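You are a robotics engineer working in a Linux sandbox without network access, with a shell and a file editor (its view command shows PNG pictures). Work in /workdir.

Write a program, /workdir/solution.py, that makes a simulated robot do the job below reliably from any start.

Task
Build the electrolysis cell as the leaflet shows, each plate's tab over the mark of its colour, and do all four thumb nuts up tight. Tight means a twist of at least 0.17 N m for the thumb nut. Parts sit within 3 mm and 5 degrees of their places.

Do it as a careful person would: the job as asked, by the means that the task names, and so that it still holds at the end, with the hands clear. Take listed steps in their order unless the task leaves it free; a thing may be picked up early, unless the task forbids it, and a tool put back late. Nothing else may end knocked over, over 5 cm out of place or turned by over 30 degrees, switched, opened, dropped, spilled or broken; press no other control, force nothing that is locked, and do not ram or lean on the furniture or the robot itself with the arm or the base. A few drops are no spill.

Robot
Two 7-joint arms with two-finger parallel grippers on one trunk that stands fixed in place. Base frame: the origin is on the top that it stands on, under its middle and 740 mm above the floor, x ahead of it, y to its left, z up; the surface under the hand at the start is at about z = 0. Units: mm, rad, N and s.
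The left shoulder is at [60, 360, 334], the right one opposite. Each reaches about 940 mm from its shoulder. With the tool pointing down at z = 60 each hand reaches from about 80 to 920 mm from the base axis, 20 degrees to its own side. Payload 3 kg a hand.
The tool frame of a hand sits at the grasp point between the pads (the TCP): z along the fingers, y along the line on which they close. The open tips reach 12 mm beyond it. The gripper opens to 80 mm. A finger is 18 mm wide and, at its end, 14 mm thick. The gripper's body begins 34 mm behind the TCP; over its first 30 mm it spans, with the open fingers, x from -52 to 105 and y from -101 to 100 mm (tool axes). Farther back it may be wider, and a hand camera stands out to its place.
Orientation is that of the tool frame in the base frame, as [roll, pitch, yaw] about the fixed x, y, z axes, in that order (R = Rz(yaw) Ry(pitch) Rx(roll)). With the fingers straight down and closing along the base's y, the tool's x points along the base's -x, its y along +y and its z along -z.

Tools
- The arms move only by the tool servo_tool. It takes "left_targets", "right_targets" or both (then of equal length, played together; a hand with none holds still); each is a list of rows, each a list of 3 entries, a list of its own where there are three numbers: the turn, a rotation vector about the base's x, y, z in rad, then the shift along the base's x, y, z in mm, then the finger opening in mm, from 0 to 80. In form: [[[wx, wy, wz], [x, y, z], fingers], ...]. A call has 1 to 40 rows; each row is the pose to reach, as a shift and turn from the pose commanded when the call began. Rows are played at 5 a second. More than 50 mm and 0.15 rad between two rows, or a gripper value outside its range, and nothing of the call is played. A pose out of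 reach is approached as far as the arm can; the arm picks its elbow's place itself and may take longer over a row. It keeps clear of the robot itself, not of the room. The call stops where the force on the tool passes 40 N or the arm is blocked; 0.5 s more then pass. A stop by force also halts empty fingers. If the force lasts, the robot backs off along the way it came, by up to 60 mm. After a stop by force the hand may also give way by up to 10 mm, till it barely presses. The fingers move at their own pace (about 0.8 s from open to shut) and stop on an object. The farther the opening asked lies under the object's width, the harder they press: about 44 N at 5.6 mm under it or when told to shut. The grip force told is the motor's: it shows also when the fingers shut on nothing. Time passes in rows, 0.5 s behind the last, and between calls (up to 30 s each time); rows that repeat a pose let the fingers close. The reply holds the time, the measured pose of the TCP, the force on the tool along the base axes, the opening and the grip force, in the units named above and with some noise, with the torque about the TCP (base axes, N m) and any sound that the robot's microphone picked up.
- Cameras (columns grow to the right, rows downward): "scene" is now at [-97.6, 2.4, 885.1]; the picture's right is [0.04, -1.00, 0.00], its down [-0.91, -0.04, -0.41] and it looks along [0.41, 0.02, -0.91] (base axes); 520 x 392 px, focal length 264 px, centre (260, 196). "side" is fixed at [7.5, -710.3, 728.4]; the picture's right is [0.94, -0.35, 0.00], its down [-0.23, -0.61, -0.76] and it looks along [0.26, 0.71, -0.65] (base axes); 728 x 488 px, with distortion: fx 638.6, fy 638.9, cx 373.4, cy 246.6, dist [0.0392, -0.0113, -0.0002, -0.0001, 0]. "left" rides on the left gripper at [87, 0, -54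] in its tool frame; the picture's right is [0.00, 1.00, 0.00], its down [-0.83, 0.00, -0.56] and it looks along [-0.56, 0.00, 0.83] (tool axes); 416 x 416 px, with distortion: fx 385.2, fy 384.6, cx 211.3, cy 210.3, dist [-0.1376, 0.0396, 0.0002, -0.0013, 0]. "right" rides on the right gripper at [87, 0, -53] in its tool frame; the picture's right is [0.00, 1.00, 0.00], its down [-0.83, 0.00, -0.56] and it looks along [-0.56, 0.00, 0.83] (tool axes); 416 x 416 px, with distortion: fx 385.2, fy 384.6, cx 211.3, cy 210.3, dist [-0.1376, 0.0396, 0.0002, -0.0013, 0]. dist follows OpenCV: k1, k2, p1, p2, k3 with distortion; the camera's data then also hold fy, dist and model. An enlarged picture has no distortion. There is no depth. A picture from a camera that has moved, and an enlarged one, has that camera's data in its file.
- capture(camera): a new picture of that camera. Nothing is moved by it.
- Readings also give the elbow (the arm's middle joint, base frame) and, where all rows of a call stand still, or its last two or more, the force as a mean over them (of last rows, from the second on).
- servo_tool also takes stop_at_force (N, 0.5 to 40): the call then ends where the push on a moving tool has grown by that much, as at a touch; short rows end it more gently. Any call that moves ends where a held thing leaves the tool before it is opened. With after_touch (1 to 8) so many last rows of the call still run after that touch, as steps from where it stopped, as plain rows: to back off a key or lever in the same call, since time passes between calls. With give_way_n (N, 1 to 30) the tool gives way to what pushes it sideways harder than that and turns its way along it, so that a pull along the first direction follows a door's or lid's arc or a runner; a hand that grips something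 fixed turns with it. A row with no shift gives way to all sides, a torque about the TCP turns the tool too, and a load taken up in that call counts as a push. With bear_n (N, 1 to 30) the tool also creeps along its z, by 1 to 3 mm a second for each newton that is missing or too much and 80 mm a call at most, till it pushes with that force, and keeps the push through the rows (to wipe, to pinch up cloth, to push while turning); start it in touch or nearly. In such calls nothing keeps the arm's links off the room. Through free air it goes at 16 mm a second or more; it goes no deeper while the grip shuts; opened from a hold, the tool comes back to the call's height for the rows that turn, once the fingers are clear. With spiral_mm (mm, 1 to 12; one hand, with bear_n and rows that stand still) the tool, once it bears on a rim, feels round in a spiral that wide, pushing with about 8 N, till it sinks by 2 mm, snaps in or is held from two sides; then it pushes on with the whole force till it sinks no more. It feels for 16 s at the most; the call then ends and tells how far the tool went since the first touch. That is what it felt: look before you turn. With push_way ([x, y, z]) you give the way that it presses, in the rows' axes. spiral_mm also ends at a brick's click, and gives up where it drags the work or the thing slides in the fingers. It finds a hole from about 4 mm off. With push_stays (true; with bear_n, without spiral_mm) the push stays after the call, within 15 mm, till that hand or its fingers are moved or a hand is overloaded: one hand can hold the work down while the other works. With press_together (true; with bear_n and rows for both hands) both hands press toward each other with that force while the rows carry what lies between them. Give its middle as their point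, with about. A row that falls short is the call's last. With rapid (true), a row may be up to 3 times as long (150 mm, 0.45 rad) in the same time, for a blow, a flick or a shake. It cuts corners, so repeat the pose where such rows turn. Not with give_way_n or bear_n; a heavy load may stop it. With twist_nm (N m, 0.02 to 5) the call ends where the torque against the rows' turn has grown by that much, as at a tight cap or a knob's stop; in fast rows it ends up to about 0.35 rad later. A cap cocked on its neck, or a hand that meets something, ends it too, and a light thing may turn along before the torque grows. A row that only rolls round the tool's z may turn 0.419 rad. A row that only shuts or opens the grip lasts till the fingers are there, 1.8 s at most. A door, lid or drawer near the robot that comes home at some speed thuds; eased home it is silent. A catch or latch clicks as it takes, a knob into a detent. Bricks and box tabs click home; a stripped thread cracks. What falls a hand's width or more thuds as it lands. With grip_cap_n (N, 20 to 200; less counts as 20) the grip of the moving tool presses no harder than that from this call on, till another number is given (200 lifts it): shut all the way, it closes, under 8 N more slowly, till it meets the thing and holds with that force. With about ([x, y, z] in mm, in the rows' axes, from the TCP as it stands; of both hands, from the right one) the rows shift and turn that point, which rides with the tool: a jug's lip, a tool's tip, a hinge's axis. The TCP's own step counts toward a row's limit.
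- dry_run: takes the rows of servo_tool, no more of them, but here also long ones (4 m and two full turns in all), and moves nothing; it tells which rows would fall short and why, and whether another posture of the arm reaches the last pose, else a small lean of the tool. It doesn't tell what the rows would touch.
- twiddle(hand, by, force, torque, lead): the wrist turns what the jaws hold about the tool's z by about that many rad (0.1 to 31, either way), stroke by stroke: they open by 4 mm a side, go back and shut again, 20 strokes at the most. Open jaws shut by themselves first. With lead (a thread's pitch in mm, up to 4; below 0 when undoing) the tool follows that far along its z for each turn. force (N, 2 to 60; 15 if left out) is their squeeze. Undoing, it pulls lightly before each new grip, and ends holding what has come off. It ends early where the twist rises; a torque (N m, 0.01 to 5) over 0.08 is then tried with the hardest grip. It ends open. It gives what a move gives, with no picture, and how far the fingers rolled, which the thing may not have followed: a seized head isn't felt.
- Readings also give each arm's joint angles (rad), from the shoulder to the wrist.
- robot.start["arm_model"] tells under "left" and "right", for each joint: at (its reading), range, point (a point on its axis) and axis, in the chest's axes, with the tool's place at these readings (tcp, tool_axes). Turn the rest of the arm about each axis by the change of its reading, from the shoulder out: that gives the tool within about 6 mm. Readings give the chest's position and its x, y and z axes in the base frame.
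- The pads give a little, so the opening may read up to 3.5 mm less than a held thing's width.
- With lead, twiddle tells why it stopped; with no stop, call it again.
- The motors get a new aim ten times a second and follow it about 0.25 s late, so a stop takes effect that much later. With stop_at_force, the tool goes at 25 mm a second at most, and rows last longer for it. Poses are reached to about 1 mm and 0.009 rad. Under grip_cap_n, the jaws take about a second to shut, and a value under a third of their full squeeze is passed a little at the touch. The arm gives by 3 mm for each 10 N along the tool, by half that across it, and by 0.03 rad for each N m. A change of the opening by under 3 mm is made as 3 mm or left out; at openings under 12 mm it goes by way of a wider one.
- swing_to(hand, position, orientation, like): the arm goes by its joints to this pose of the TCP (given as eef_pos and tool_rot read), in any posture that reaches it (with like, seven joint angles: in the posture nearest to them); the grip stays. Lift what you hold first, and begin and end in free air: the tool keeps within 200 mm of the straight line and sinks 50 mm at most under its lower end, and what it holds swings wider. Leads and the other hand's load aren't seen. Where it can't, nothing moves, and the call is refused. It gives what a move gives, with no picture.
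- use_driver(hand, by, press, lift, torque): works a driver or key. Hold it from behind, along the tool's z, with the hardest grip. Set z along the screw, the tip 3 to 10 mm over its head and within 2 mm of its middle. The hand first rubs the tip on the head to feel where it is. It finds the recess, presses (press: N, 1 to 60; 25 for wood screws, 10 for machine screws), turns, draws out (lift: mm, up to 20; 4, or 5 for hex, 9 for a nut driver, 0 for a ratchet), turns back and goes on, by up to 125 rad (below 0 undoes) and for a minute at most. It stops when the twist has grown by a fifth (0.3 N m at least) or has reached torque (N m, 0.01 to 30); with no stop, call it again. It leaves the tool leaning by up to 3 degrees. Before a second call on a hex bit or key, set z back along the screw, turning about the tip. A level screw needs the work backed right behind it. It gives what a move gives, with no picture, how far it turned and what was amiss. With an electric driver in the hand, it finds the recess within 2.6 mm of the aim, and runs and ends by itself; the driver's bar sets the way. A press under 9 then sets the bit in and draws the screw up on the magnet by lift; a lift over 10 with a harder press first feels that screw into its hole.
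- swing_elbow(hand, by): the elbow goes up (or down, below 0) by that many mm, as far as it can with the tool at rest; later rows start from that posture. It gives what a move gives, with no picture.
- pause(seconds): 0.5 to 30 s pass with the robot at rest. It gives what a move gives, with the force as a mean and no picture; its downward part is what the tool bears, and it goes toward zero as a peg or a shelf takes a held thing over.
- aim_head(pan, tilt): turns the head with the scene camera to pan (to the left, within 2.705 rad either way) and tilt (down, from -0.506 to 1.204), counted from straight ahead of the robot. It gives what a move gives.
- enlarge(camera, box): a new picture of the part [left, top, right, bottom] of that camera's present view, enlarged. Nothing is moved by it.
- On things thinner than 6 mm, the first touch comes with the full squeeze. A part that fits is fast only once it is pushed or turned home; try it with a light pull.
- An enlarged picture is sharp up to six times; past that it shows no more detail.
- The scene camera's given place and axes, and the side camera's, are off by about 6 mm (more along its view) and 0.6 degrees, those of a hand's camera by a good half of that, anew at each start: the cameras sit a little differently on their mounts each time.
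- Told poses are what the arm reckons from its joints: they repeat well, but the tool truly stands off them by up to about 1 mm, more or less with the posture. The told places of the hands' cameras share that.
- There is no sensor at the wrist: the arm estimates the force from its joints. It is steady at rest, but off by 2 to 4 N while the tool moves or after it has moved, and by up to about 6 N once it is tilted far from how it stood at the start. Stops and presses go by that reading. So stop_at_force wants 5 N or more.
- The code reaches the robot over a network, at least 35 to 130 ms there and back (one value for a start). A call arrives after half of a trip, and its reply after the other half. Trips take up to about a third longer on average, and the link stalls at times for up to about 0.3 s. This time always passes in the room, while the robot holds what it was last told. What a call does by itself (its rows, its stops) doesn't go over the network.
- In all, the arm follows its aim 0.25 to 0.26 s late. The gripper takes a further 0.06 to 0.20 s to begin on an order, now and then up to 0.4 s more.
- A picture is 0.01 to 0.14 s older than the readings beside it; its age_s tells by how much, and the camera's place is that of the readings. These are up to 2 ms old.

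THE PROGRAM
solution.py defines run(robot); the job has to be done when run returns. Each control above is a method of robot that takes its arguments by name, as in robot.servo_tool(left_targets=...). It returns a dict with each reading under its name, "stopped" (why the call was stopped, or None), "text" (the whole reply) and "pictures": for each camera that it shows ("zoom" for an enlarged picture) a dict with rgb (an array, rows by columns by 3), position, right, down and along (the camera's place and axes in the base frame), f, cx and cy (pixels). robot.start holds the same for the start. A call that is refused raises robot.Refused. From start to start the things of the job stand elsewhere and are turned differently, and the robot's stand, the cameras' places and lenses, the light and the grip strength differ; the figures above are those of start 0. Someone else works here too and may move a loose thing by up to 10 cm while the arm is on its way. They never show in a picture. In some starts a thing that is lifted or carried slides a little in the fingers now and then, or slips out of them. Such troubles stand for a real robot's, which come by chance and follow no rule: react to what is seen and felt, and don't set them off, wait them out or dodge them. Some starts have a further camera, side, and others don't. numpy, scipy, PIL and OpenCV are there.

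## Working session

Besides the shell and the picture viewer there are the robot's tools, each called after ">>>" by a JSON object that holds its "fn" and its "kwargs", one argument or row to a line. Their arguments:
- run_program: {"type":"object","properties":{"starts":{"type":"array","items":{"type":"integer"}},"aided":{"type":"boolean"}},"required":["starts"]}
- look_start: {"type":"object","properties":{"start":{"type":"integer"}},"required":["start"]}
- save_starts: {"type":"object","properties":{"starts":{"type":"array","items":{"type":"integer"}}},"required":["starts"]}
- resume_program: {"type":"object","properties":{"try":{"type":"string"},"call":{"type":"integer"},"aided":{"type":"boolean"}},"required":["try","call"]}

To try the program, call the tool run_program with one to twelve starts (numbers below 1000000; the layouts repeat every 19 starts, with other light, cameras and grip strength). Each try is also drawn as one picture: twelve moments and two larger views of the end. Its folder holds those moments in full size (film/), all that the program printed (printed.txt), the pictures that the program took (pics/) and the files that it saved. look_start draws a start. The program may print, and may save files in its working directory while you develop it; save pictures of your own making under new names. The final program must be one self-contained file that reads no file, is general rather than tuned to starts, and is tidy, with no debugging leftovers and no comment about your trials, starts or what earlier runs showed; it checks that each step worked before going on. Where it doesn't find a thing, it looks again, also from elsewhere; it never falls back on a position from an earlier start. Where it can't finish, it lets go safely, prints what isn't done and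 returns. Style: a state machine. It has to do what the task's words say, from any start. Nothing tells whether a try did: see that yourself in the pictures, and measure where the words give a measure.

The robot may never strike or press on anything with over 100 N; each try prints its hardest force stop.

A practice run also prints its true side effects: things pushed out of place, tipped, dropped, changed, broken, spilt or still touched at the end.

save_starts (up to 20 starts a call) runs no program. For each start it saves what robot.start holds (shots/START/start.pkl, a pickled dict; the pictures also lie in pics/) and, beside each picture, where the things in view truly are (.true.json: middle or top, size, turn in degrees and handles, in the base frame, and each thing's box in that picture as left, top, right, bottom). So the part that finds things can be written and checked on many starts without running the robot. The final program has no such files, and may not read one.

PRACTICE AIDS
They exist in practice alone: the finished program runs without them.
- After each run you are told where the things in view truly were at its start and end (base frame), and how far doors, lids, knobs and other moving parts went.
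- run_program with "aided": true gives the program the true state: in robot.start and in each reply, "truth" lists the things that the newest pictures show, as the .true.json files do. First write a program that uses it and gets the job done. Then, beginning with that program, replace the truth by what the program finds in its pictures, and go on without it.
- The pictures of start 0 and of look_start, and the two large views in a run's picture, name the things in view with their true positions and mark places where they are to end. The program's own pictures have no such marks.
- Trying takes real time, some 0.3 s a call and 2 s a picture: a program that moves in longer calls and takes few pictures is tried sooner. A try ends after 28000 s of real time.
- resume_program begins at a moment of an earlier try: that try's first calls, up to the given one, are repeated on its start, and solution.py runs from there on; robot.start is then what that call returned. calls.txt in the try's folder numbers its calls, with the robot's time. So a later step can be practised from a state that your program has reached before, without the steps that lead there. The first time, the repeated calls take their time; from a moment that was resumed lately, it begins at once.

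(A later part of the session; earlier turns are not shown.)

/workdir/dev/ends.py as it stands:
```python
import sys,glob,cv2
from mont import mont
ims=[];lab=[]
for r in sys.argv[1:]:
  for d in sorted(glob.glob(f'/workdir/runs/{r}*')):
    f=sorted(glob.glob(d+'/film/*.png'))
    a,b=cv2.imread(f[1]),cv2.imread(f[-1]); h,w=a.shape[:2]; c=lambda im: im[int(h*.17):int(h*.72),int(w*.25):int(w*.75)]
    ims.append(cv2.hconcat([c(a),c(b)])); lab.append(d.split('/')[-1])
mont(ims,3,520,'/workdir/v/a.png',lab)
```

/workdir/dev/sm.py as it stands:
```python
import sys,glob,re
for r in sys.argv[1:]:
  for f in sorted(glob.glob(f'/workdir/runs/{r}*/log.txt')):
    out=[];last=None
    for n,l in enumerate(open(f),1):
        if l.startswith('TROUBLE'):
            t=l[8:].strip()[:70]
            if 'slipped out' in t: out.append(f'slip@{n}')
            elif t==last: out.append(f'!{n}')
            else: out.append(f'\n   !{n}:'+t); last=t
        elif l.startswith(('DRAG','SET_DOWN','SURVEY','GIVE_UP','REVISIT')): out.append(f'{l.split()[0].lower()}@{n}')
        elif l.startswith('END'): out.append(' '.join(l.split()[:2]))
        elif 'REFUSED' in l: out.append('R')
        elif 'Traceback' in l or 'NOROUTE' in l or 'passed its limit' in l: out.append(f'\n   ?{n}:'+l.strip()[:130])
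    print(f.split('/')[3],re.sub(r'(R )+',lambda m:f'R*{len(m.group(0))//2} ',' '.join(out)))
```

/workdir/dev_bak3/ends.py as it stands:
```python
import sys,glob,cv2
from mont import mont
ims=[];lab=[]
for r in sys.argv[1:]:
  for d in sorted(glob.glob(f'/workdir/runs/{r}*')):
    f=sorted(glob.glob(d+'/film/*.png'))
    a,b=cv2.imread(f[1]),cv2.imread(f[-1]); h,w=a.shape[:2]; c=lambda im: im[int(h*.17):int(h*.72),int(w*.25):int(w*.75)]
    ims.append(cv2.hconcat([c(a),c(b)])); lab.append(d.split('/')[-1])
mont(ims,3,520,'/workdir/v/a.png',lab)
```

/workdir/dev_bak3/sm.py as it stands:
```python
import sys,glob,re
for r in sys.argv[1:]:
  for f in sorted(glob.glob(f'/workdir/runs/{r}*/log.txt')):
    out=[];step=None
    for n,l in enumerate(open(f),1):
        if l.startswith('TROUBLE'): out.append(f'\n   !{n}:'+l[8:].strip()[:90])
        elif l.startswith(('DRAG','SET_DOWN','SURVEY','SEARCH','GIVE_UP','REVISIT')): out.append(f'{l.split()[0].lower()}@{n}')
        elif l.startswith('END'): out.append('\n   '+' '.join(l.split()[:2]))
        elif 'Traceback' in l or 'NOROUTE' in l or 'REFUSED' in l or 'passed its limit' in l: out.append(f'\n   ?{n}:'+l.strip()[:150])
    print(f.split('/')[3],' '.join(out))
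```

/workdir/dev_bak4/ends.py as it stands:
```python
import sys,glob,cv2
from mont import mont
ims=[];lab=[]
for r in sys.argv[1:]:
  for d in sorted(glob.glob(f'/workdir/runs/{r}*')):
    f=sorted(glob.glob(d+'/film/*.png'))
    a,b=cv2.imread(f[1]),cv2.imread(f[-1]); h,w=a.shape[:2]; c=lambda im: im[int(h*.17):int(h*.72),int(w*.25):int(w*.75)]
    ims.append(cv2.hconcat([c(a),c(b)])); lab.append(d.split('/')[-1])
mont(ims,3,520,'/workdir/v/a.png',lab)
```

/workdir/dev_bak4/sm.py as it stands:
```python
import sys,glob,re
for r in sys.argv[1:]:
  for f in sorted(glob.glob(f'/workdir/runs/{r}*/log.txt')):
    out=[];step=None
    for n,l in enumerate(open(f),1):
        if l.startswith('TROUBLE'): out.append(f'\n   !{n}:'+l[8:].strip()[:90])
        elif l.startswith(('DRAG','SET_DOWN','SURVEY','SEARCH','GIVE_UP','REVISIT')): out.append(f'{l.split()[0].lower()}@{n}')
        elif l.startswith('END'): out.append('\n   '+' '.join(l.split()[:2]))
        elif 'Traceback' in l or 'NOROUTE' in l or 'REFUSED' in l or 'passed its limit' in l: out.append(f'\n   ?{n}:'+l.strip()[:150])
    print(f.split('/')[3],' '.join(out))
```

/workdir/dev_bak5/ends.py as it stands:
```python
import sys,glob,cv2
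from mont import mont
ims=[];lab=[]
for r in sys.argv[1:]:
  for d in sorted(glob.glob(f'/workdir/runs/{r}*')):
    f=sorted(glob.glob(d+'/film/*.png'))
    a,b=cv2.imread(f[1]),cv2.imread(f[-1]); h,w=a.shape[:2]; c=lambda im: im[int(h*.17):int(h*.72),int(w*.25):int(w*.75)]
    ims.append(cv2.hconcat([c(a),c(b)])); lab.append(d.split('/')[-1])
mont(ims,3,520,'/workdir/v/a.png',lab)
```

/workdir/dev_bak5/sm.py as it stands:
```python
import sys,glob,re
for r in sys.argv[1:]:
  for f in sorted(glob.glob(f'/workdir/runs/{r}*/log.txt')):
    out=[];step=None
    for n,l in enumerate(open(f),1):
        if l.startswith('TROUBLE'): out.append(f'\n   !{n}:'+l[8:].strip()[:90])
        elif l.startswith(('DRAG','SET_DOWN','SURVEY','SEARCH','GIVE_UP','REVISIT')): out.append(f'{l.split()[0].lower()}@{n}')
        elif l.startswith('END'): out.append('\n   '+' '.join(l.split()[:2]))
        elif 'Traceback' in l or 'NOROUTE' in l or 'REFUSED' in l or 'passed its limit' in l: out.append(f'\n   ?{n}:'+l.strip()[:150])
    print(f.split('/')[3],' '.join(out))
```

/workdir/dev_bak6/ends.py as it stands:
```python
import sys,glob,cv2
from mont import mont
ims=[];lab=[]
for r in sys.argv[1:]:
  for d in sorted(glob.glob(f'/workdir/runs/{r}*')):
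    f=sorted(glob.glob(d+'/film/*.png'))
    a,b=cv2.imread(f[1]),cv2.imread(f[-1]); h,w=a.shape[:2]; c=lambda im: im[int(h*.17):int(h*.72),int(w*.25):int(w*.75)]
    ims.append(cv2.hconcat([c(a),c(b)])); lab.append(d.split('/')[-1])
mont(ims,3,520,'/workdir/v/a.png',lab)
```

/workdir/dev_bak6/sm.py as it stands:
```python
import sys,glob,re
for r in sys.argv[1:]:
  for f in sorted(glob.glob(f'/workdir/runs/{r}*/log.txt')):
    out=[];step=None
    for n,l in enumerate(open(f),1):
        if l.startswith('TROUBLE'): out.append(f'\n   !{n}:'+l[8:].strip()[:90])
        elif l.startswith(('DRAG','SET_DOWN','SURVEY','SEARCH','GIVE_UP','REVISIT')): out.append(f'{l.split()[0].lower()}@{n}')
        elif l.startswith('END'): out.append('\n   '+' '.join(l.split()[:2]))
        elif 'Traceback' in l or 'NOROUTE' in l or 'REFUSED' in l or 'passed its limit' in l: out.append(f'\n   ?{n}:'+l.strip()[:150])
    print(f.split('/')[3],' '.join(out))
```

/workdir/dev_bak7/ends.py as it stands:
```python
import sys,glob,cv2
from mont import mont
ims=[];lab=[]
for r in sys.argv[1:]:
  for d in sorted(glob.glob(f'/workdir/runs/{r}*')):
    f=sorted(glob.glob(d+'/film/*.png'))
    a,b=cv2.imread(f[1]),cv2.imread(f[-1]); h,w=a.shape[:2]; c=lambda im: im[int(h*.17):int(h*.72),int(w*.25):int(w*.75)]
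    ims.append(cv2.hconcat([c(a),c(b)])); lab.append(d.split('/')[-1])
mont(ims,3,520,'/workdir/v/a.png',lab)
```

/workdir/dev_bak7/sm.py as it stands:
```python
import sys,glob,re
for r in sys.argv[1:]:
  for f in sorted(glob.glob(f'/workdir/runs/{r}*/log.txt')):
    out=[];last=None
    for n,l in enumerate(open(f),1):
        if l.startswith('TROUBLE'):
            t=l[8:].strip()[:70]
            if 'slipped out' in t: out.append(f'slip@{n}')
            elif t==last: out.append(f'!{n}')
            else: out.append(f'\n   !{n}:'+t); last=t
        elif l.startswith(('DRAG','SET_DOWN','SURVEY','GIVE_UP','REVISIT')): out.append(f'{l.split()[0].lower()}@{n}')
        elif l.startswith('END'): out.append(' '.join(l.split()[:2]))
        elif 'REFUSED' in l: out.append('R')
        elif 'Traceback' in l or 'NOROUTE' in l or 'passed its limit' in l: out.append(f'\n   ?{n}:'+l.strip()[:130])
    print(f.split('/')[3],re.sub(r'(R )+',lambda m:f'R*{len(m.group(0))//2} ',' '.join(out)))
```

>>> {"fn": "run_program", "kwargs": {
  "starts": [81,77,88,89,90,91,92,93,113,99,98,95],
  "aided": true
}}

```text
start 81: the program ran to its end; ended at 1598 s after 1168 calls; force stops 0; side effects: none; picture: runs/044_start81/film.png
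truly, at the start (base frame, mm): cell base middle [215.0, 36.0, 40.0], turned -164.0 degrees; cell gasket middle [213.0, 399.0, 20.0], turned -88.0 degrees; anode plate middle [330.0, 257.0, 20.0], turned -94.0 degrees; membrane frame middle [321.0, 400.0, 20.0], turned -77.0 degrees; cathode plate middle [229.0, 274.0, 20.0], turned -93.0 degrees; cell gasket middle [405.0, 245.0, 20.0], turned -90.0 degrees; top cell block middle [200.0, -217.0, 9.0], turned -124.0 degrees; clamp bar middle [355.0, -196.0, 18.0], turned -91.0 degrees; clamp bar middle [340.0, -239.0, 18.0], turned -96.0 degrees; thumb nut middle [344.0, -283.0, 12.0], turned 85.0 degrees; thumb nut middle [65.0, -63.0, 8.0], turned 10.0 degrees; thumb nut middle [358.0, -82.0, 9.0], turned 29.0 degrees; thumb nut middle [510.0, -231.0, 8.0], turned 152.0 degrees; leaflet middle [558.0, 43.0, 133.0], turned -88.0 degrees
truly, at the end (base frame, mm): cell base middle [215.0, 35.0, 40.0], turned -164.0 degrees; cell gasket middle [216.0, 35.0, 44.0], turned -164.0 degrees; anode plate middle [226.0, 39.0, 34.0], turned -164.0 degrees; membrane frame middle [216.0, 35.0, 38.0], turned -164.0 degrees; cathode plate middle [204.0, 32.0, 41.0], turned -164.0 degrees; cell gasket middle [215.0, 36.0, 31.0], turned -164.0 degrees; top cell block middle [216.0, 35.0, 55.0], turned -164.0 degrees; clamp bar middle [191.0, 28.0, 68.0], turned -164.0 degrees; clamp bar middle [240.0, 43.0, 68.0], turned 16.0 degrees; thumb nut middle [201.0, -10.0, 79.0], turned 133.0 degrees; thumb nut middle [251.0, 4.0, 79.0], turned -121.0 degrees; thumb nut middle [230.0, 81.0, 79.0], turned 142.0 degrees; thumb nut middle [179.0, 67.0, 79.0], turned -91.0 degrees
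truly, parts that move: teal kit box lid flap turns from 90 (shut) to 0 (open) degrees: 0 at the start, 0 to 0 on the way, 0 at the end; teal kit box right lid wing turns from 90 (shut) to 0 (open) degrees: 0 at the start, 0 to 0 on the way, 0 at the end
The cell is built and its four nuts are tight.

start 77: the program ran to its end; ended at 1553 s after 1267 calls; force stops 0; side effects: none; picture: runs/044_start77/film.png
truly, at the start (base frame, mm): cell base middle [179.0, -48.0, 40.0], turned -109.0 degrees; cell gasket middle [275.0, 345.0, 20.0], turned -83.0 degrees; anode plate middle [342.0, 216.0, 20.0], turned -89.0 degrees; membrane frame middle [369.0, 352.0, 20.0], turned -93.0 degrees; cathode plate middle [261.0, 220.0, 20.0], turned -93.0 degrees; cell gasket middle [424.0, 185.0, 16.0], turned -89.0 degrees; top cell block middle [235.0, -313.0, 9.0], turned 81.0 degrees; clamp bar middle [405.0, -250.0, 18.0], turned -85.0 degrees; clamp bar middle [422.0, -310.0, 17.0], turned -90.0 degrees; thumb nut middle [436.0, -173.0, 12.0], turned 74.0 degrees; thumb nut middle [449.0, -413.0, 8.0], turned 166.0 degrees; thumb nut middle [611.0, -273.0, 8.0], turned -69.0 degrees; thumb nut middle [325.0, -15.0, 8.0], turned -61.0 degrees; leaflet middle [630.0, -30.0, 133.0], turned -89.0 degrees
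truly, at the end (base frame, mm): cell base middle [178.0, -46.0, 40.0], turned -110.0 degrees; cell gasket middle [178.0, -46.0, 31.0], turned -110.0 degrees; anode plate middle [182.0, -35.0, 34.0], turned -110.0 degrees; membrane frame middle [178.0, -46.0, 37.0], turned -110.0 degrees; cathode plate middle [174.0, -58.0, 41.0], turned -110.0 degrees; cell gasket middle [178.0, -46.0, 44.0], turned -109.0 degrees; top cell block middle [179.0, -46.0, 54.0], turned 71.0 degrees; clamp bar middle [186.0, -22.0, 67.0], turned -110.0 degrees; clamp bar middle [169.0, -70.0, 67.0], turned -110.0 degrees; thumb nut middle [149.0, -8.0, 79.0], turned 45.0 degrees; thumb nut middle [132.0, -57.0, 79.0], turned 119.0 degrees; thumb nut middle [225.0, -35.0, 79.0], turned 167.0 degrees; thumb nut middle [207.0, -84.0, 79.0], turned 104.0 degrees
The cell is built and its four nuts are tight.

start 88: the program ran to its end; ended at 1330 s after 1071 calls; force stops 0; side effects: none; picture: runs/044_start88/film.png
truly, at the start (base frame, mm): cell base middle [306.0, 14.0, 40.0], turned -90.0 degrees; cell gasket middle [264.0, 343.0, 20.0], turned -100.0 degrees; anode plate middle [375.0, 216.0, 20.0], turned -89.0 degrees; membrane frame middle [373.0, 342.0, 20.0], turned -87.0 degrees; cathode plate middle [259.0, 209.0, 20.0], turned -94.0 degrees; cell gasket middle [457.0, 197.0, 20.0], turned -84.0 degrees; top cell block middle [150.0, 94.0, 9.0], turned 103.0 degrees; clamp bar middle [390.0, -254.0, 18.0], turned -89.0 degrees; clamp bar middle [421.0, -305.0, 17.0], turned -99.0 degrees; thumb nut middle [422.0, -46.0, 8.0], turned -172.0 degrees; thumb nut middle [139.0, -169.0, 8.0], turned 92.0 degrees; thumb nut middle [491.0, -253.0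, 12.0], turned -151.0 degrees; thumb nut middle [533.0, -348.0, 8.0], turned 80.0 degrees; leaflet middle [629.0, 0.0, 133.0], turned -90.0 degrees
truly, at the end (base frame, mm): cell base middle [305.0, 15.0, 40.0], turned -92.0 degrees; cell gasket middle [305.0, 15.0, 44.0], turned -91.0 degrees; anode plate middle [305.0, 26.0, 34.0], turned -91.0 degrees; membrane frame middle [305.0, 15.0, 38.0], turned -91.0 degrees; cathode plate middle [305.0, 3.0, 41.0], turned -91.0 degrees; cell gasket middle [305.0, 15.0, 31.0], turned -92.0 degrees; top cell block middle [305.0, 15.0, 55.0], turned 88.0 degrees; clamp bar middle [306.0, 40.0, 68.0], turned -92.0 degrees; clamp bar middle [305.0, -11.0, 68.0], turned -92.0 degrees; thumb nut middle [344.0, -12.0, 79.0], turned 156.0 degrees; thumb nut middle [264.0, -10.0, 79.0], turned -165.0 degrees; thumb nut middle [346.0, 40.0, 79.0], turned 12.0 degrees; thumb nut middle [266.0, 42.0, 79.0], turned -109.0 degrees
The cell is built and its four nuts are tight.

start 89: the program ran to its end; ended at 1426 s after 1125 calls; force stops 0; side effects: none; picture: runs/044_start89/film.png
truly, at the start (base frame, mm): cell base middle [195.0, -36.0, 40.0], turned -122.0 degrees; cell gasket middle [277.0, 350.0, 20.0], turned -90.0 degrees; anode plate middle [366.0, 208.0, 20.0], turned -81.0 degrees; membrane frame middle [385.0, 353.0, 18.0], turned -87.0 degrees; cathode plate middle [261.0, 221.0, 20.0], turned -96.0 degrees; cell gasket middle [452.0, 187.0, 20.0], turned -96.0 degrees; top cell block middle [500.0, -453.0, 9.0], turned 1.0 degrees; clamp bar middle [398.0, -177.0, 8.0], turned -90.0 degrees; clamp bar middle [409.0, -304.0, 18.0], turned -94.0 degrees; thumb nut middle [393.0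, -109.0, 8.0], turned 112.0 degrees; thumb nut middle [462.0, -67.0, 8.0], turned -139.0 degrees; thumb nut middle [484.0, -197.0, 12.0], turned 46.0 degrees; thumb nut middle [106.0, -201.0, 8.0], turned 52.0 degrees; leaflet middle [619.0, 6.0, 133.0], turned -92.0 degrees
truly, at the end (base frame, mm): cell base middle [194.0, -35.0, 40.0], turned -121.0 degrees; cell gasket middle [194.0, -36.0, 44.0], turned -121.0 degrees; anode plate middle [200.0, -25.0, 34.0], turned -121.0 degrees; membrane frame middle [195.0, -35.0, 38.0], turned -121.0 degrees; cathode plate middle [187.0, -45.0, 41.0], turned -121.0 degrees; cell gasket middle [194.0, -35.0, 31.0], turned -121.0 degrees; top cell block middle [194.0, -35.0, 55.0], turned 59.0 degrees; clamp bar middle [181.0, -56.0, 68.0], turned -121.0 degrees; clamp bar middle [207.0, -12.0, 68.0], turned -122.0 degrees; thumb nut middle [215.0, -78.0, 79.0], turned 140.0 degrees; thumb nut middle [173.0, 8.0, 79.0], turned 56.0 degrees; thumb nut middle [146.0, -36.0, 79.0], turned -165.0 degrees; thumb nut middle [242.0, -34.0, 79.0], turned 178.0 degrees
The cell is built and its four nuts are tight.

start 90: the program ran to its end; ended at 1387 s after 1112 calls; force stops 0; side effects: none; picture: runs/044_start90/film.png
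truly, at the start (base frame, mm): cell base middle [422.0, 13.0, 40.0], turned -164.0 degrees; cell gasket middle [286.0, 392.0, 19.0], turned -81.0 degrees; anode plate middle [346.0, 248.0, 20.0], turned -95.0 degrees; membrane frame middle [427.0, 402.0, 6.0], turned -82.0 degrees; cathode plate middle [265.0, 243.0, 20.0], turned -90.0 degrees; cell gasket middle [428.0, 283.0, 14.0], turned -93.0 degrees; top cell block middle [236.0, 28.0, 9.0], turned 53.0 degrees; clamp bar middle [420.0, -141.0, 17.0], turned -85.0 degrees; clamp bar middle [402.0, -255.0, 18.0], turned -99.0 degrees; thumb nut middle [472.0, -360.0, 8.0], turned -19.0 degrees; thumb nut middle [184.0, -159.0, 8.0], turned -148.0 degrees; thumb nut middle [267.0, -95.0, 8.0], turned -171.0 degrees; thumb nut middle [628.0, -259.0, 8.0], turned 95.0 degrees; leaflet middle [629.0, 50.0, 133.0], turned -90.0 degrees
truly, at the end (base frame, mm): cell base middle [421.0, 10.0, 40.0], turned -164.0 degrees; cell gasket middle [421.0, 10.0, 44.0], turned 16.0 degrees; anode plate middle [432.0, 13.0, 34.0], turned -164.0 degrees; membrane frame middle [421.0, 9.0, 38.0], turned -165.0 degrees; cathode plate middle [409.0, 6.0, 41.0], turned -164.0 degrees; cell gasket middle [421.0, 10.0, 31.0], turned -164.0 degrees; top cell block middle [420.0, 10.0, 55.0], turned 16.0 degrees; clamp bar middle [397.0, 2.0, 68.0], turned 16.0 degrees; clamp bar middle [445.0, 16.0, 68.0], turned 16.0 degrees; thumb nut middle [385.0, 41.0, 79.0], turned -107.0 degrees; thumb nut middle [457.0, -22.0, 79.0], turned 36.0 degrees; thumb nut middle [435.0, 55.0, 79.0], turned -17.0 degrees; thumb nut middle [407.0, -36.0, 79.0], turned -172.0 degrees
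The cell is built and its four nuts are tight.

start 91: the program ran to its end; ended at 1379 s after 1095 calls; force stops 0; side effects: none; picture: runs/044_start91/film.png
truly, at the start (base frame, mm): cell base middle [317.0, -36.0, 40.0], turned -170.0 degrees; cell gasket middle [288.0, 344.0, 19.0], turned -100.0 degrees; anode plate middle [360.0, 208.0, 20.0], turned -93.0 degrees; membrane frame middle [389.0, 341.0, 17.0], turned -103.0 degrees; cathode plate middle [266.0, 209.0, 20.0], turned -92.0 degrees; cell gasket middle [455.0, 191.0, 20.0], turned -89.0 degrees; top cell block middle [130.0, -178.0, 9.0], turned -40.0 degrees; clamp bar middle [419.0, -172.0, 8.0], turned -88.0 degrees; clamp bar middle [405.0, -294.0, 18.0], turned -100.0 degrees; thumb nut middle [573.0, -344.0, 8.0], turned -27.0 degrees; thumb nut middle [226.0, -175.0, 8.0], turned 142.0 degrees; thumb nut middle [508.0, -200.0, 10.0], turned -7.0 degrees; thumb nut middle [458.0, -45.0, 8.0], turned -168.0 degrees; leaflet middle [632.0, -28.0, 133.0], turned -89.0 degrees
truly, at the end (base frame, mm): cell base middle [316.0, -37.0, 40.0], turned -171.0 degrees; cell gasket middle [316.0, -36.0, 44.0], turned 9.0 degrees; anode plate middle [328.0, -35.0, 34.0], turned -171.0 degrees; membrane frame middle [317.0, -36.0, 38.0], turned 9.0 degrees; cathode plate middle [304.0, -39.0, 41.0], turned -171.0 degrees; cell gasket middle [317.0, -37.0, 31.0], turned -170.0 degrees; top cell block middle [316.0, -37.0, 55.0], turned 9.0 degrees; clamp bar middle [291.0, -40.0, 68.0], turned -171.0 degrees; clamp bar middle [341.0, -32.0, 68.0], turned -171.0 degrees; thumb nut middle [284.0, -1.0, 79.0], turned 98.0 degrees; thumb nut middle [336.0, 7.0, 79.0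], turned -36.0 degrees; thumb nut middle [348.0, -72.0, 79.0], turned -96.0 degrees; thumb nut middle [297.0, -80.0, 79.0], turned -129.0 degrees
The cell is built and its four nuts are tight.

start 92: the program ran to its end; ended at 1448 s after 1072 calls; force stops 0; side effects: none; picture: runs/044_start92/film.png
truly, at the start (base frame, mm): cell base middle [269.0, 108.0, 40.0], turned 150.0 degrees; cell gasket middle [334.0, 441.0, 18.0], turned -75.0 degrees; anode plate middle [369.0, 309.0, 20.0], turned -97.0 degrees; membrane frame middle [437.0, 451.0, 6.0], turned -90.0 degrees; cathode plate middle [265.0, 293.0, 20.0], turned -90.0 degrees; cell gasket middle [457.0, 290.0, 20.0], turned -88.0 degrees; top cell block middle [154.0, -63.0, 9.0], turned -30.0 degrees; clamp bar middle [407.0, -80.0, 8.0], turned -101.0 degrees; clamp bar middle [408.0, -166.0, 18.0], turned -82.0 degrees; thumb nut middle [408.0, 90.0, 8.0], turned -43.0 degrees; thumb nut middle [457.0, 100.0, 8.0], turned 153.0 degrees; thumb nut middle [287.0, -17.0, 8.0], turned 7.0 degrees; thumb nut middle [185.0, -214.0, 8.0], turned 118.0 degrees; leaflet middle [631.0, 75.0, 133.0], turned -89.0 degrees
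truly, at the end (base frame, mm): cell base middle [270.0, 107.0, 40.0], turned 150.0 degrees; cell gasket middle [270.0, 107.0, 44.0], turned 150.0 degrees; anode plate middle [280.0, 101.0, 34.0], turned 151.0 degrees; membrane frame middle [270.0, 107.0, 38.0], turned 150.0 degrees; cathode plate middle [259.0, 113.0, 41.0], turned 151.0 degrees; cell gasket middle [270.0, 107.0, 31.0], turned 150.0 degrees; top cell block middle [270.0, 107.0, 55.0], turned -30.0 degrees; clamp bar middle [247.0, 119.0, 68.0], turned -30.0 degrees; clamp bar middle [291.0, 94.0, 68.0], turned -30.0 degrees; thumb nut middle [312.0, 129.0, 79.0], turned 170.0 degrees; thumb nut middle [267.0, 155.0, 79.0], turned -34.0 degrees; thumb nut middle [227.0, 85.0, 79.0], turned 116.0 degrees; thumb nut middle [272.0, 59.0, 79.0], turned -126.0 degrees
The cell is built and its four nuts are tight.

start 93: the program ran to its end; ended at 1345 s after 1076 calls; force stops 0; side effects: none; picture: runs/044_start93/film.png
truly, at the start (base frame, mm): cell base middle [285.0, -88.0, 40.0], turned -175.0 degrees; cell gasket middle [265.0, 245.0, 20.0], turned -90.0 degrees; anode plate middle [371.0, 99.0, 20.0], turned -80.0 degrees; membrane frame middle [361.0, 246.0, 20.0], turned -102.0 degrees; cathode plate middle [278.0, 121.0, 20.0], turned -90.0 degrees; cell gasket middle [455.0, 95.0, 20.0], turned -90.0 degrees; top cell block middle [83.0, -154.0, 9.0], turned -124.0 degrees; clamp bar middle [390.0, -313.0, 18.0], turned -90.0 degrees; clamp bar middle [404.0, -274.0, 8.0], turned -93.0 degrees; thumb nut middle [469.0, -359.0, 12.0], turned 165.0 degrees; thumb nut middle [518.0, -540.0, 8.0], turned -56.0 degrees; thumb nut middle [594.0, -364.0, 8.0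], turned 38.0 degrees; thumb nut middle [383.0, -232.0, 8.0], turned -179.0 degrees; leaflet middle [611.0, -84.0, 133.0], turned -87.0 degrees
truly, at the end (base frame, mm): cell base middle [284.0, -87.0, 40.0], turned -175.0 degrees; cell gasket middle [284.0, -87.0, 44.0], turned -175.0 degrees; anode plate middle [295.0, -86.0, 34.0], turned -175.0 degrees; membrane frame middle [284.0, -88.0, 38.0], turned -175.0 degrees; cathode plate middle [272.0, -89.0, 41.0], turned -175.0 degrees; cell gasket middle [284.0, -87.0, 31.0], turned 5.0 degrees; top cell block middle [284.0, -88.0, 55.0], turned 5.0 degrees; clamp bar middle [258.0, -90.0, 68.0], turned -176.0 degrees; clamp bar middle [310.0, -85.0, 68.0], turned -175.0 degrees; thumb nut middle [254.0, -50.0, 79.0], turned 77.0 degrees; thumb nut middle [306.0, -45.0, 79.0], turned 102.0 degrees; thumb nut middle [313.0, -125.0, 79.0], turned 102.0 degrees; thumb nut middle [261.0, -129.0, 79.0], turned -125.0 degrees
The cell is built and its four nuts are tight.

start 113: the program ran to its end; ended at 1868 s after 1348 calls; force stops 0; side effects: none; picture: runs/044_start113/film.png
truly, at the start (base frame, mm): cell base middle [166.0, 77.0, 40.0], turned -105.0 degrees; cell gasket middle [214.0, 453.0, 20.0], turned -90.0 degrees; anode plate middle [311.0, 314.0, 20.0], turned -110.0 degrees; membrane frame middle [298.0, 443.0, 20.0], turned -85.0 degrees; cathode plate middle [207.0, 309.0, 20.0], turned -94.0 degrees; cell gasket middle [403.0, 324.0, 14.0], turned -91.0 degrees; top cell block middle [200.0, -163.0, 9.0], turned 127.0 degrees; clamp bar middle [340.0, -95.0, 18.0], turned -89.0 degrees; clamp bar middle [356.0, -154.0, 18.0], turned -96.0 degrees; thumb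 nut middle [427.0, 63.0, 8.0], turned -38.0 degrees; thumb nut middle [340.0, -236.0, 12.0], turned 55.0 degrees; thumb nut middle [280.0, 69.0, 8.0], turned 165.0 degrees; thumb nut middle [298.0, -6.0, 8.0], turned -131.0 degrees; leaflet middle [579.0, 100.0, 133.0], turned -90.0 degrees
truly, at the end (base frame, mm): cell base middle [166.0, 76.0, 40.0], turned -106.0 degrees; cell gasket middle [166.0, 76.0, 31.0], turned -106.0 degrees; anode plate middle [170.0, 87.0, 34.0], turned -105.0 degrees; membrane frame middle [166.0, 76.0, 37.0], turned 74.0 degrees; cathode plate middle [163.0, 65.0, 41.0], turned -106.0 degrees; cell gasket middle [167.0, 76.0, 44.0], turned -106.0 degrees; top cell block middle [166.0, 77.0, 54.0], turned 74.0 degrees; clamp bar middle [159.0, 52.0, 67.0], turned -106.0 degrees; clamp bar middle [173.0, 102.0, 67.0], turned -106.0 degrees; thumb nut middle [135.0, 112.0, 79.0], turned 19.0 degrees; thumb nut middle [121.0, 62.0, 79.0], turned 161.0 degrees; thumb nut middle [212.0, 90.0, 79.0], turned -4.0 degrees; thumb nut middle [198.0, 40.0, 79.0], turned -110.0 degrees
The cell is built and its four nuts are tight.

start 99: the program ran to its end; ended at 1525 s after 1235 calls; force stops 0; side effects: none; picture: runs/044_start99/film.png
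truly, at the start (base frame, mm): cell base middle [301.0, 121.0, 40.0], turned 138.0 degrees; cell gasket middle [293.0, 455.0, 16.0], turned -87.0 degrees; anode plate middle [370.0, 308.0, 20.0], turned -94.0 degrees; membrane frame middle [441.0, 456.0, 6.0], turned -90.0 degrees; cathode plate middle [286.0, 302.0, 19.0], turned -92.0 degrees; cell gasket middle [451.0, 294.0, 20.0], turned -90.0 degrees; top cell block middle [469.0, 141.0, 9.0], turned -78.0 degrees; clamp bar middle [434.0, -140.0, 15.0], turned -91.0 degrees; clamp bar middle [412.0, -185.0, 18.0], turned -88.0 degrees; thumb nut middle [182.0, -226.0, 8.0], turned 40.0 degrees; thumb nut middle [122.0, -71.0, 8.0], turned 172.0 degrees; thumb nut middle [236.0, -3.0, 8.0], turned 1.0 degrees; thumb nut middle [422.0, -75.0, 12.0], turned 29.0 degrees; leaflet middle [632.0, 36.0, 133.0], turned -90.0 degrees
truly, at the end (base frame, mm): cell base middle [300.0, 118.0, 40.0], turned 136.0 degrees; cell gasket middle [300.0, 118.0, 31.0], turned -44.0 degrees; anode plate middle [309.0, 110.0, 34.0], turned 137.0 degrees; membrane frame middle [300.0, 118.0, 37.0], turned 136.0 degrees; cathode plate middle [290.0, 127.0, 41.0], turned 136.0 degrees; cell gasket middle [299.0, 119.0, 44.0], turned -44.0 degrees; top cell block middle [299.0, 118.0, 54.0], turned -43.0 degrees; clamp bar middle [280.0, 136.0, 67.0], turned -44.0 degrees; clamp bar middle [318.0, 101.0, 67.0], turned -44.0 degrees; thumb nut middle [291.0, 71.0, 79.0], turned -13.0 degrees; thumb nut middle [308.0, 165.0, 79.0], turned 18.0 degrees; thumb nut middle [346.0, 129.0, 79.0], turned -6.0 degrees; thumb nut middle [253.0, 107.0, 79.0], turned -6.0 degrees
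The cell is built and its four nuts are tight.

start 98: the program ran to its end; ended at 1508 s after 1091 calls; force stops 1, the hardest at 40 N; side effects: none; picture: runs/044_start98/film.png
truly, at the start (base frame, mm): cell base middle [180.0, -79.0, 40.0], turned 1.0 degrees; cell gasket middle [237.0, 298.0, 19.0], turned -90.0 degrees; anode plate middle [318.0, 148.0, 20.0], turned -86.0 degrees; membrane frame middle [362.0, 303.0, 6.0], turned -91.0 degrees; cathode plate middle [223.0, 173.0, 20.0], turned -89.0 degrees; cell gasket middle [403.0, 166.0, 17.0], turned -93.0 degrees; top cell block middle [154.0, -233.0, 9.0], turned -51.0 degrees; clamp bar middle [355.0, -284.0, 18.0], turned -81.0 degrees; clamp bar middle [350.0, -350.0, 18.0], turned -94.0 degrees; thumb nut middle [325.0, -58.0, 8.0], turned 67.0 degrees; thumb nut middle [294.0, -197.0, 12.0], turned 3.0 degrees; thumb nut middle [318.0, -430.0, 8.0], turned 173.0 degrees; leaflet middle [550.0, -123.0, 133.0], turned -92.0 degrees
truly, at the end (base frame, mm): cell base middle [180.0, -78.0, 40.0], turned 1.0 degrees; cell gasket middle [179.0, -78.0, 44.0], turned -179.0 degrees; anode plate middle [168.0, -79.0, 34.0], turned 1.0 degrees; membrane frame middle [179.0, -78.0, 38.0], turned -179.0 degrees; cathode plate middle [191.0, -78.0, 41.0], turned 1.0 degrees; cell gasket middle [180.0, -78.0, 31.0], turned 0.0 degrees; top cell block middle [179.0, -78.0, 55.0], turned 1.0 degrees; clamp bar middle [153.0, -78.0, 68.0], turned -179.0 degrees; clamp bar middle [205.0, -77.0, 68.0], turned 0.0 degrees; thumb nut middle [154.0, -118.0, 79.0], turned 177.0 degrees; thumb nut middle [205.0, -38.0, 79.0], turned 38.0 degrees; thumb nut middle [153.0, -38.0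, 79.0], turned -69.0 degrees; thumb nut middle [206.0, -118.0, 79.0], turned 6.0 degrees
The cell is built and its four nuts are tight.

start 95: the program ran to its end; ended at 448 s after 258 calls; force stops 0; side effects: none; picture: runs/044_start95/film.png
truly, at the start (base frame, mm): cell base middle [238.0, 20.0, 40.0], turned 27.0 degrees; cell gasket middle [261.0, 337.0, 20.0], turned -95.0 degrees; anode plate middle [373.0, 211.0, 20.0], turned -86.0 degrees; membrane frame middle [345.0, 342.0, 20.0], turned -100.0 degrees; cathode plate middle [274.0, 203.0, 20.0], turned -99.0 degrees; cell gasket middle [460.0, 220.0, 14.0], turned -97.0 degrees; top cell block middle [141.0, -165.0, 9.0], turned 157.0 degrees; clamp bar middle [423.0, -237.0, 17.0], turned -85.0 degrees; clamp bar middle [388.0, -292.0, 18.0], turned -89.0 degrees; thumb nut middle [289.0, -126.0, 8.0], turned -18.0 degrees; thumb nut middle [592.0, -280.0, 8.0], turned 4.0 degrees; thumb nut middle [468.0, -192.0, 12.0], turned 135.0 degrees; thumb nut middle [414.0, -330.0, 12.0], turned 168.0 degrees; leaflet middle [634.0, -1.0, 133.0], turned -89.0 degrees
truly, at the end (base frame, mm): cell base middle [238.0, 20.0, 40.0], turned 27.0 degrees; cell gasket middle [238.0, 20.0, 32.0], turned -154.0 degrees; anode plate middle [228.0, 15.0, 35.0], turned 26.0 degrees; membrane frame middle [239.0, 19.0, 38.0], turned -153.0 degrees; cathode plate middle [249.0, 25.0, 42.0], turned 27.0 degrees; cell gasket middle [471.0, 219.0, 14.0], turned -96.0 degrees; top cell block middle [141.0, -165.0, 9.0], turned 157.0 degrees; clamp bar middle [423.0, -237.0, 17.0], turned -85.0 degrees; clamp bar middle [388.0, -292.0, 18.0], turned -89.0 degrees; thumb nut middle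 [289.0, -126.0, 8.0], turned -18.0 degrees; thumb nut middle [592.0, -280.0, 8.0], turned 4.0 degrees; thumb nut middle [468.0, -192.0, 12.0], turned 135.0 degrees; thumb nut middle [414.0, -330.0, 12.0], turned 168.0 degrees
Not done: gasket not on; top block not on; clamp bar not on; clamp bar not on; thumb nut not on; thumb nut not on; thumb nut not on; thumb nut not on; thumb nuts not all tight
```

```bash
cd /workdir/dev; python3 sm.py 044 | head -150
```

```text
044_start113 R*6 
   !280:choose there is no way to take the cathode plate as it seems to lie !293 !311 !329 !339 drag@361 set_down@399 set_down@498 END 1868.3
044_start77 slip@703 set_down@846 END 1552.7
044_start81 R*3 set_down@279 set_down@783 set_down@926 R*1 END 1597.5
044_start88 END 1329.7
044_start89 drag@205 
   !212:drag the right hand fell short set_down@848 END 1426.0
044_start90 slip@718 slip@840 END 1387.0
044_start91 slip@267 set_down@848 R*1 END 1379.5
044_start92 END 1448.2
044_start93 END 1344.8
044_start95 slip@314 
   !328:choose there is no way to take the gasket as it seems to lie !337 !347 !358 !367 !377 !387 !396 !405 !414 !424 !434 !443 !453 !463 !473 !482 !491 !500 give_up@502 END 447.8
044_start98 drag@396 
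   ?919:#497 829.4 servo r {'bear_n': 5.0, 'about': [-0.28988139951380276, -0.30521926908726016, -7.447425479399584]} [153.8 -38.7  89.3]  
   !920:thread the right wrist was stopped in its turn: stopped in row 6 (righ END 1508.4
044_start99 drag@258 revisit@433 
   !911:run_down the cell is not where it was END 1525.2
```

```bash
cd /workdir/dev; python3 ends.py 044; wc -l m*.py; tail -60 ../runs/044_start95/log.txt | cut -c1-260
```

```text
    91 m0_head.py
   284 m1_body.py
   159 m2_arms.py
   309 m3_shapes.py
   380 m4_sight.py
   358 m5_plan.py
   272 m6_world.py
   591 m7_job.py
    27 mk_nuts.py
    35 mkres.py
    14 mont.py
  2520 total
SEARCH gasket 4
  #239 397.9 swing l  [448.6 218.8 171. ] y180 t0 w 80.1 g 0.0 F [-0.9, 1.1, 0.3] Mz 0.0  
  look 49 l
    search gasket (469.8 219.0 13.1 y84 t19) 0.80  err[-1.2  0.  -0.9] tt18
    search gasket (482.3 210.4 -13.7 y85 t10) 0.42  err[ 11.3  -8.6 -27.7] tt18
    search gasket (468.0 170.3 -0.1 y-84 t17) 0.10  err[ -3.  -48.7 -14.1] tt18
CHOOSE gasket 4
TROUBLE choose there is no way to take the gasket as it seems to lie
RECOVER gasket 4
CHOOSE gasket 4
SEARCH gasket 4
  #242 406.1 swing l  [432.1 244.4 822.6] y112 t34 w 80.1 g 0.1 F [-1.6, -0.1, 1.2] Mz 0.06  
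  #243 408.6 swing r  [469.7 198.5 170.6] y-90 t0 w 62.5 g 0.0 F [0.8, -0.7, 1.7] Mz -0.07  
  look 50 r
    search gasket (470.4 219.7 12.1 y84 t18) 0.75  err[-0.6  0.7 -1.9] tt18
    search gasket (463.1 157.9 9.2 y85 t7) 0.19  err[ -7.9 -61.1  -4.8] tt18
CHOOSE gasket 4
TROUBLE choose there is no way to take the gasket as it seems to lie
RECOVER gasket 4
CHOOSE gasket 4
SEARCH gasket 4
  #246 416.8 swing r  [491.4 219.2 170.6] y0 t0 w 62.5 g 0.1 F [-0.7, -0.9, 0.1] Mz -0.11  
  look 51 r
    search gasket (470.1 219.1 13.0 y84 t17) 0.85  err[-0.9  0.1 -1. ] tt18
    search gasket (465.8 170.1 -0.0 y-32 t32) 0.14  err[ -5.2 -48.9 -14. ] tt18
    search gasket (475.6 277.9 18.5 y-77 t26) 0.12  err[ 4.6 58.9  4.5] tt18
CHOOSE gasket 4
TROUBLE choose there is no way to take the gasket as it seems to lie
RECOVER gasket 4
CHOOSE gasket 4
SEARCH gasket 4
  #249 423.2 servo r  [491.  219.3 169.7] y0 t0 w 62.5 g 0.1 F [-0.8, -0.7, 0.5] Mz -0.21  
  look 52 r
    search gasket (470.1 218.9 13.0 y84 t17) 0.85  err[-0.9 -0.1 -1. ] tt18
    search gasket (467.8 175.4 20.3 y83 t7) 0.14  err[ -3.2 -43.6   6.3] tt18
CHOOSE gasket 4
TROUBLE choose there is no way to take the gasket as it seems to lie
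RECOVER gasket 4
CHOOSE gasket 4
SEARCH gasket 4
  #252 431.5 swing r  [469.7 197.7 170.5] y-90 t0 w 62.5 g 0.0 F [-2.5, 0.8, 1.5] Mz -0.19  
  look 53 r
    search gasket (470.5 219.6 11.9 y84 t18) 0.75  err[-0.5  0.6 -2.1] tt18
    search gasket (461.8 152.6 19.0 y84 t17) 0.19  err[ -9.2 -66.4   5. ] tt18
CHOOSE gasket 4
TROUBLE choose there is no way to take the gasket as it seems to lie
RECOVER gasket 4
CHOOSE gasket 4
SEARCH gasket 4
  #255 439.5 swing r  [449.3 219.  170.5] y180 t0 w 62.5 g 0.0 F [-2.0, -0.9, 0.5] Mz -0.18  
  look 54 r
    search gasket (470.7 218.9 13.1 y84 t19) 0.83  err[-0.3 -0.1 -0.9] tt18
    search gasket (466.6 169.8 14.9 y96 t26) 0.14  err[ -4.4 -49.2   0.9] tt18
CHOOSE gasket 4
TROUBLE choose there is no way to take the gasket as it seems to lie
RECOVER gasket 4
GIVE_UP gasket 4
FINISH gasket 4
  #258 447.8 swing r  [ 431.9 -245.4  822.8] y-111 t34 w 62.5 g 0.1 F [0.1, -1.0, 1.0] Mz -0.16  
END 447.8 ['GRIP: the part slipped out of the fingers', 'CHOOSE: there is no way to take the gasket as', 'CHOOSE: there is no way to take the gasket as', 'CHOOSE: there is no way to take the gasket as', 'CHOOSE: there is no way to take the gasket as', 'CHOOSE:
```

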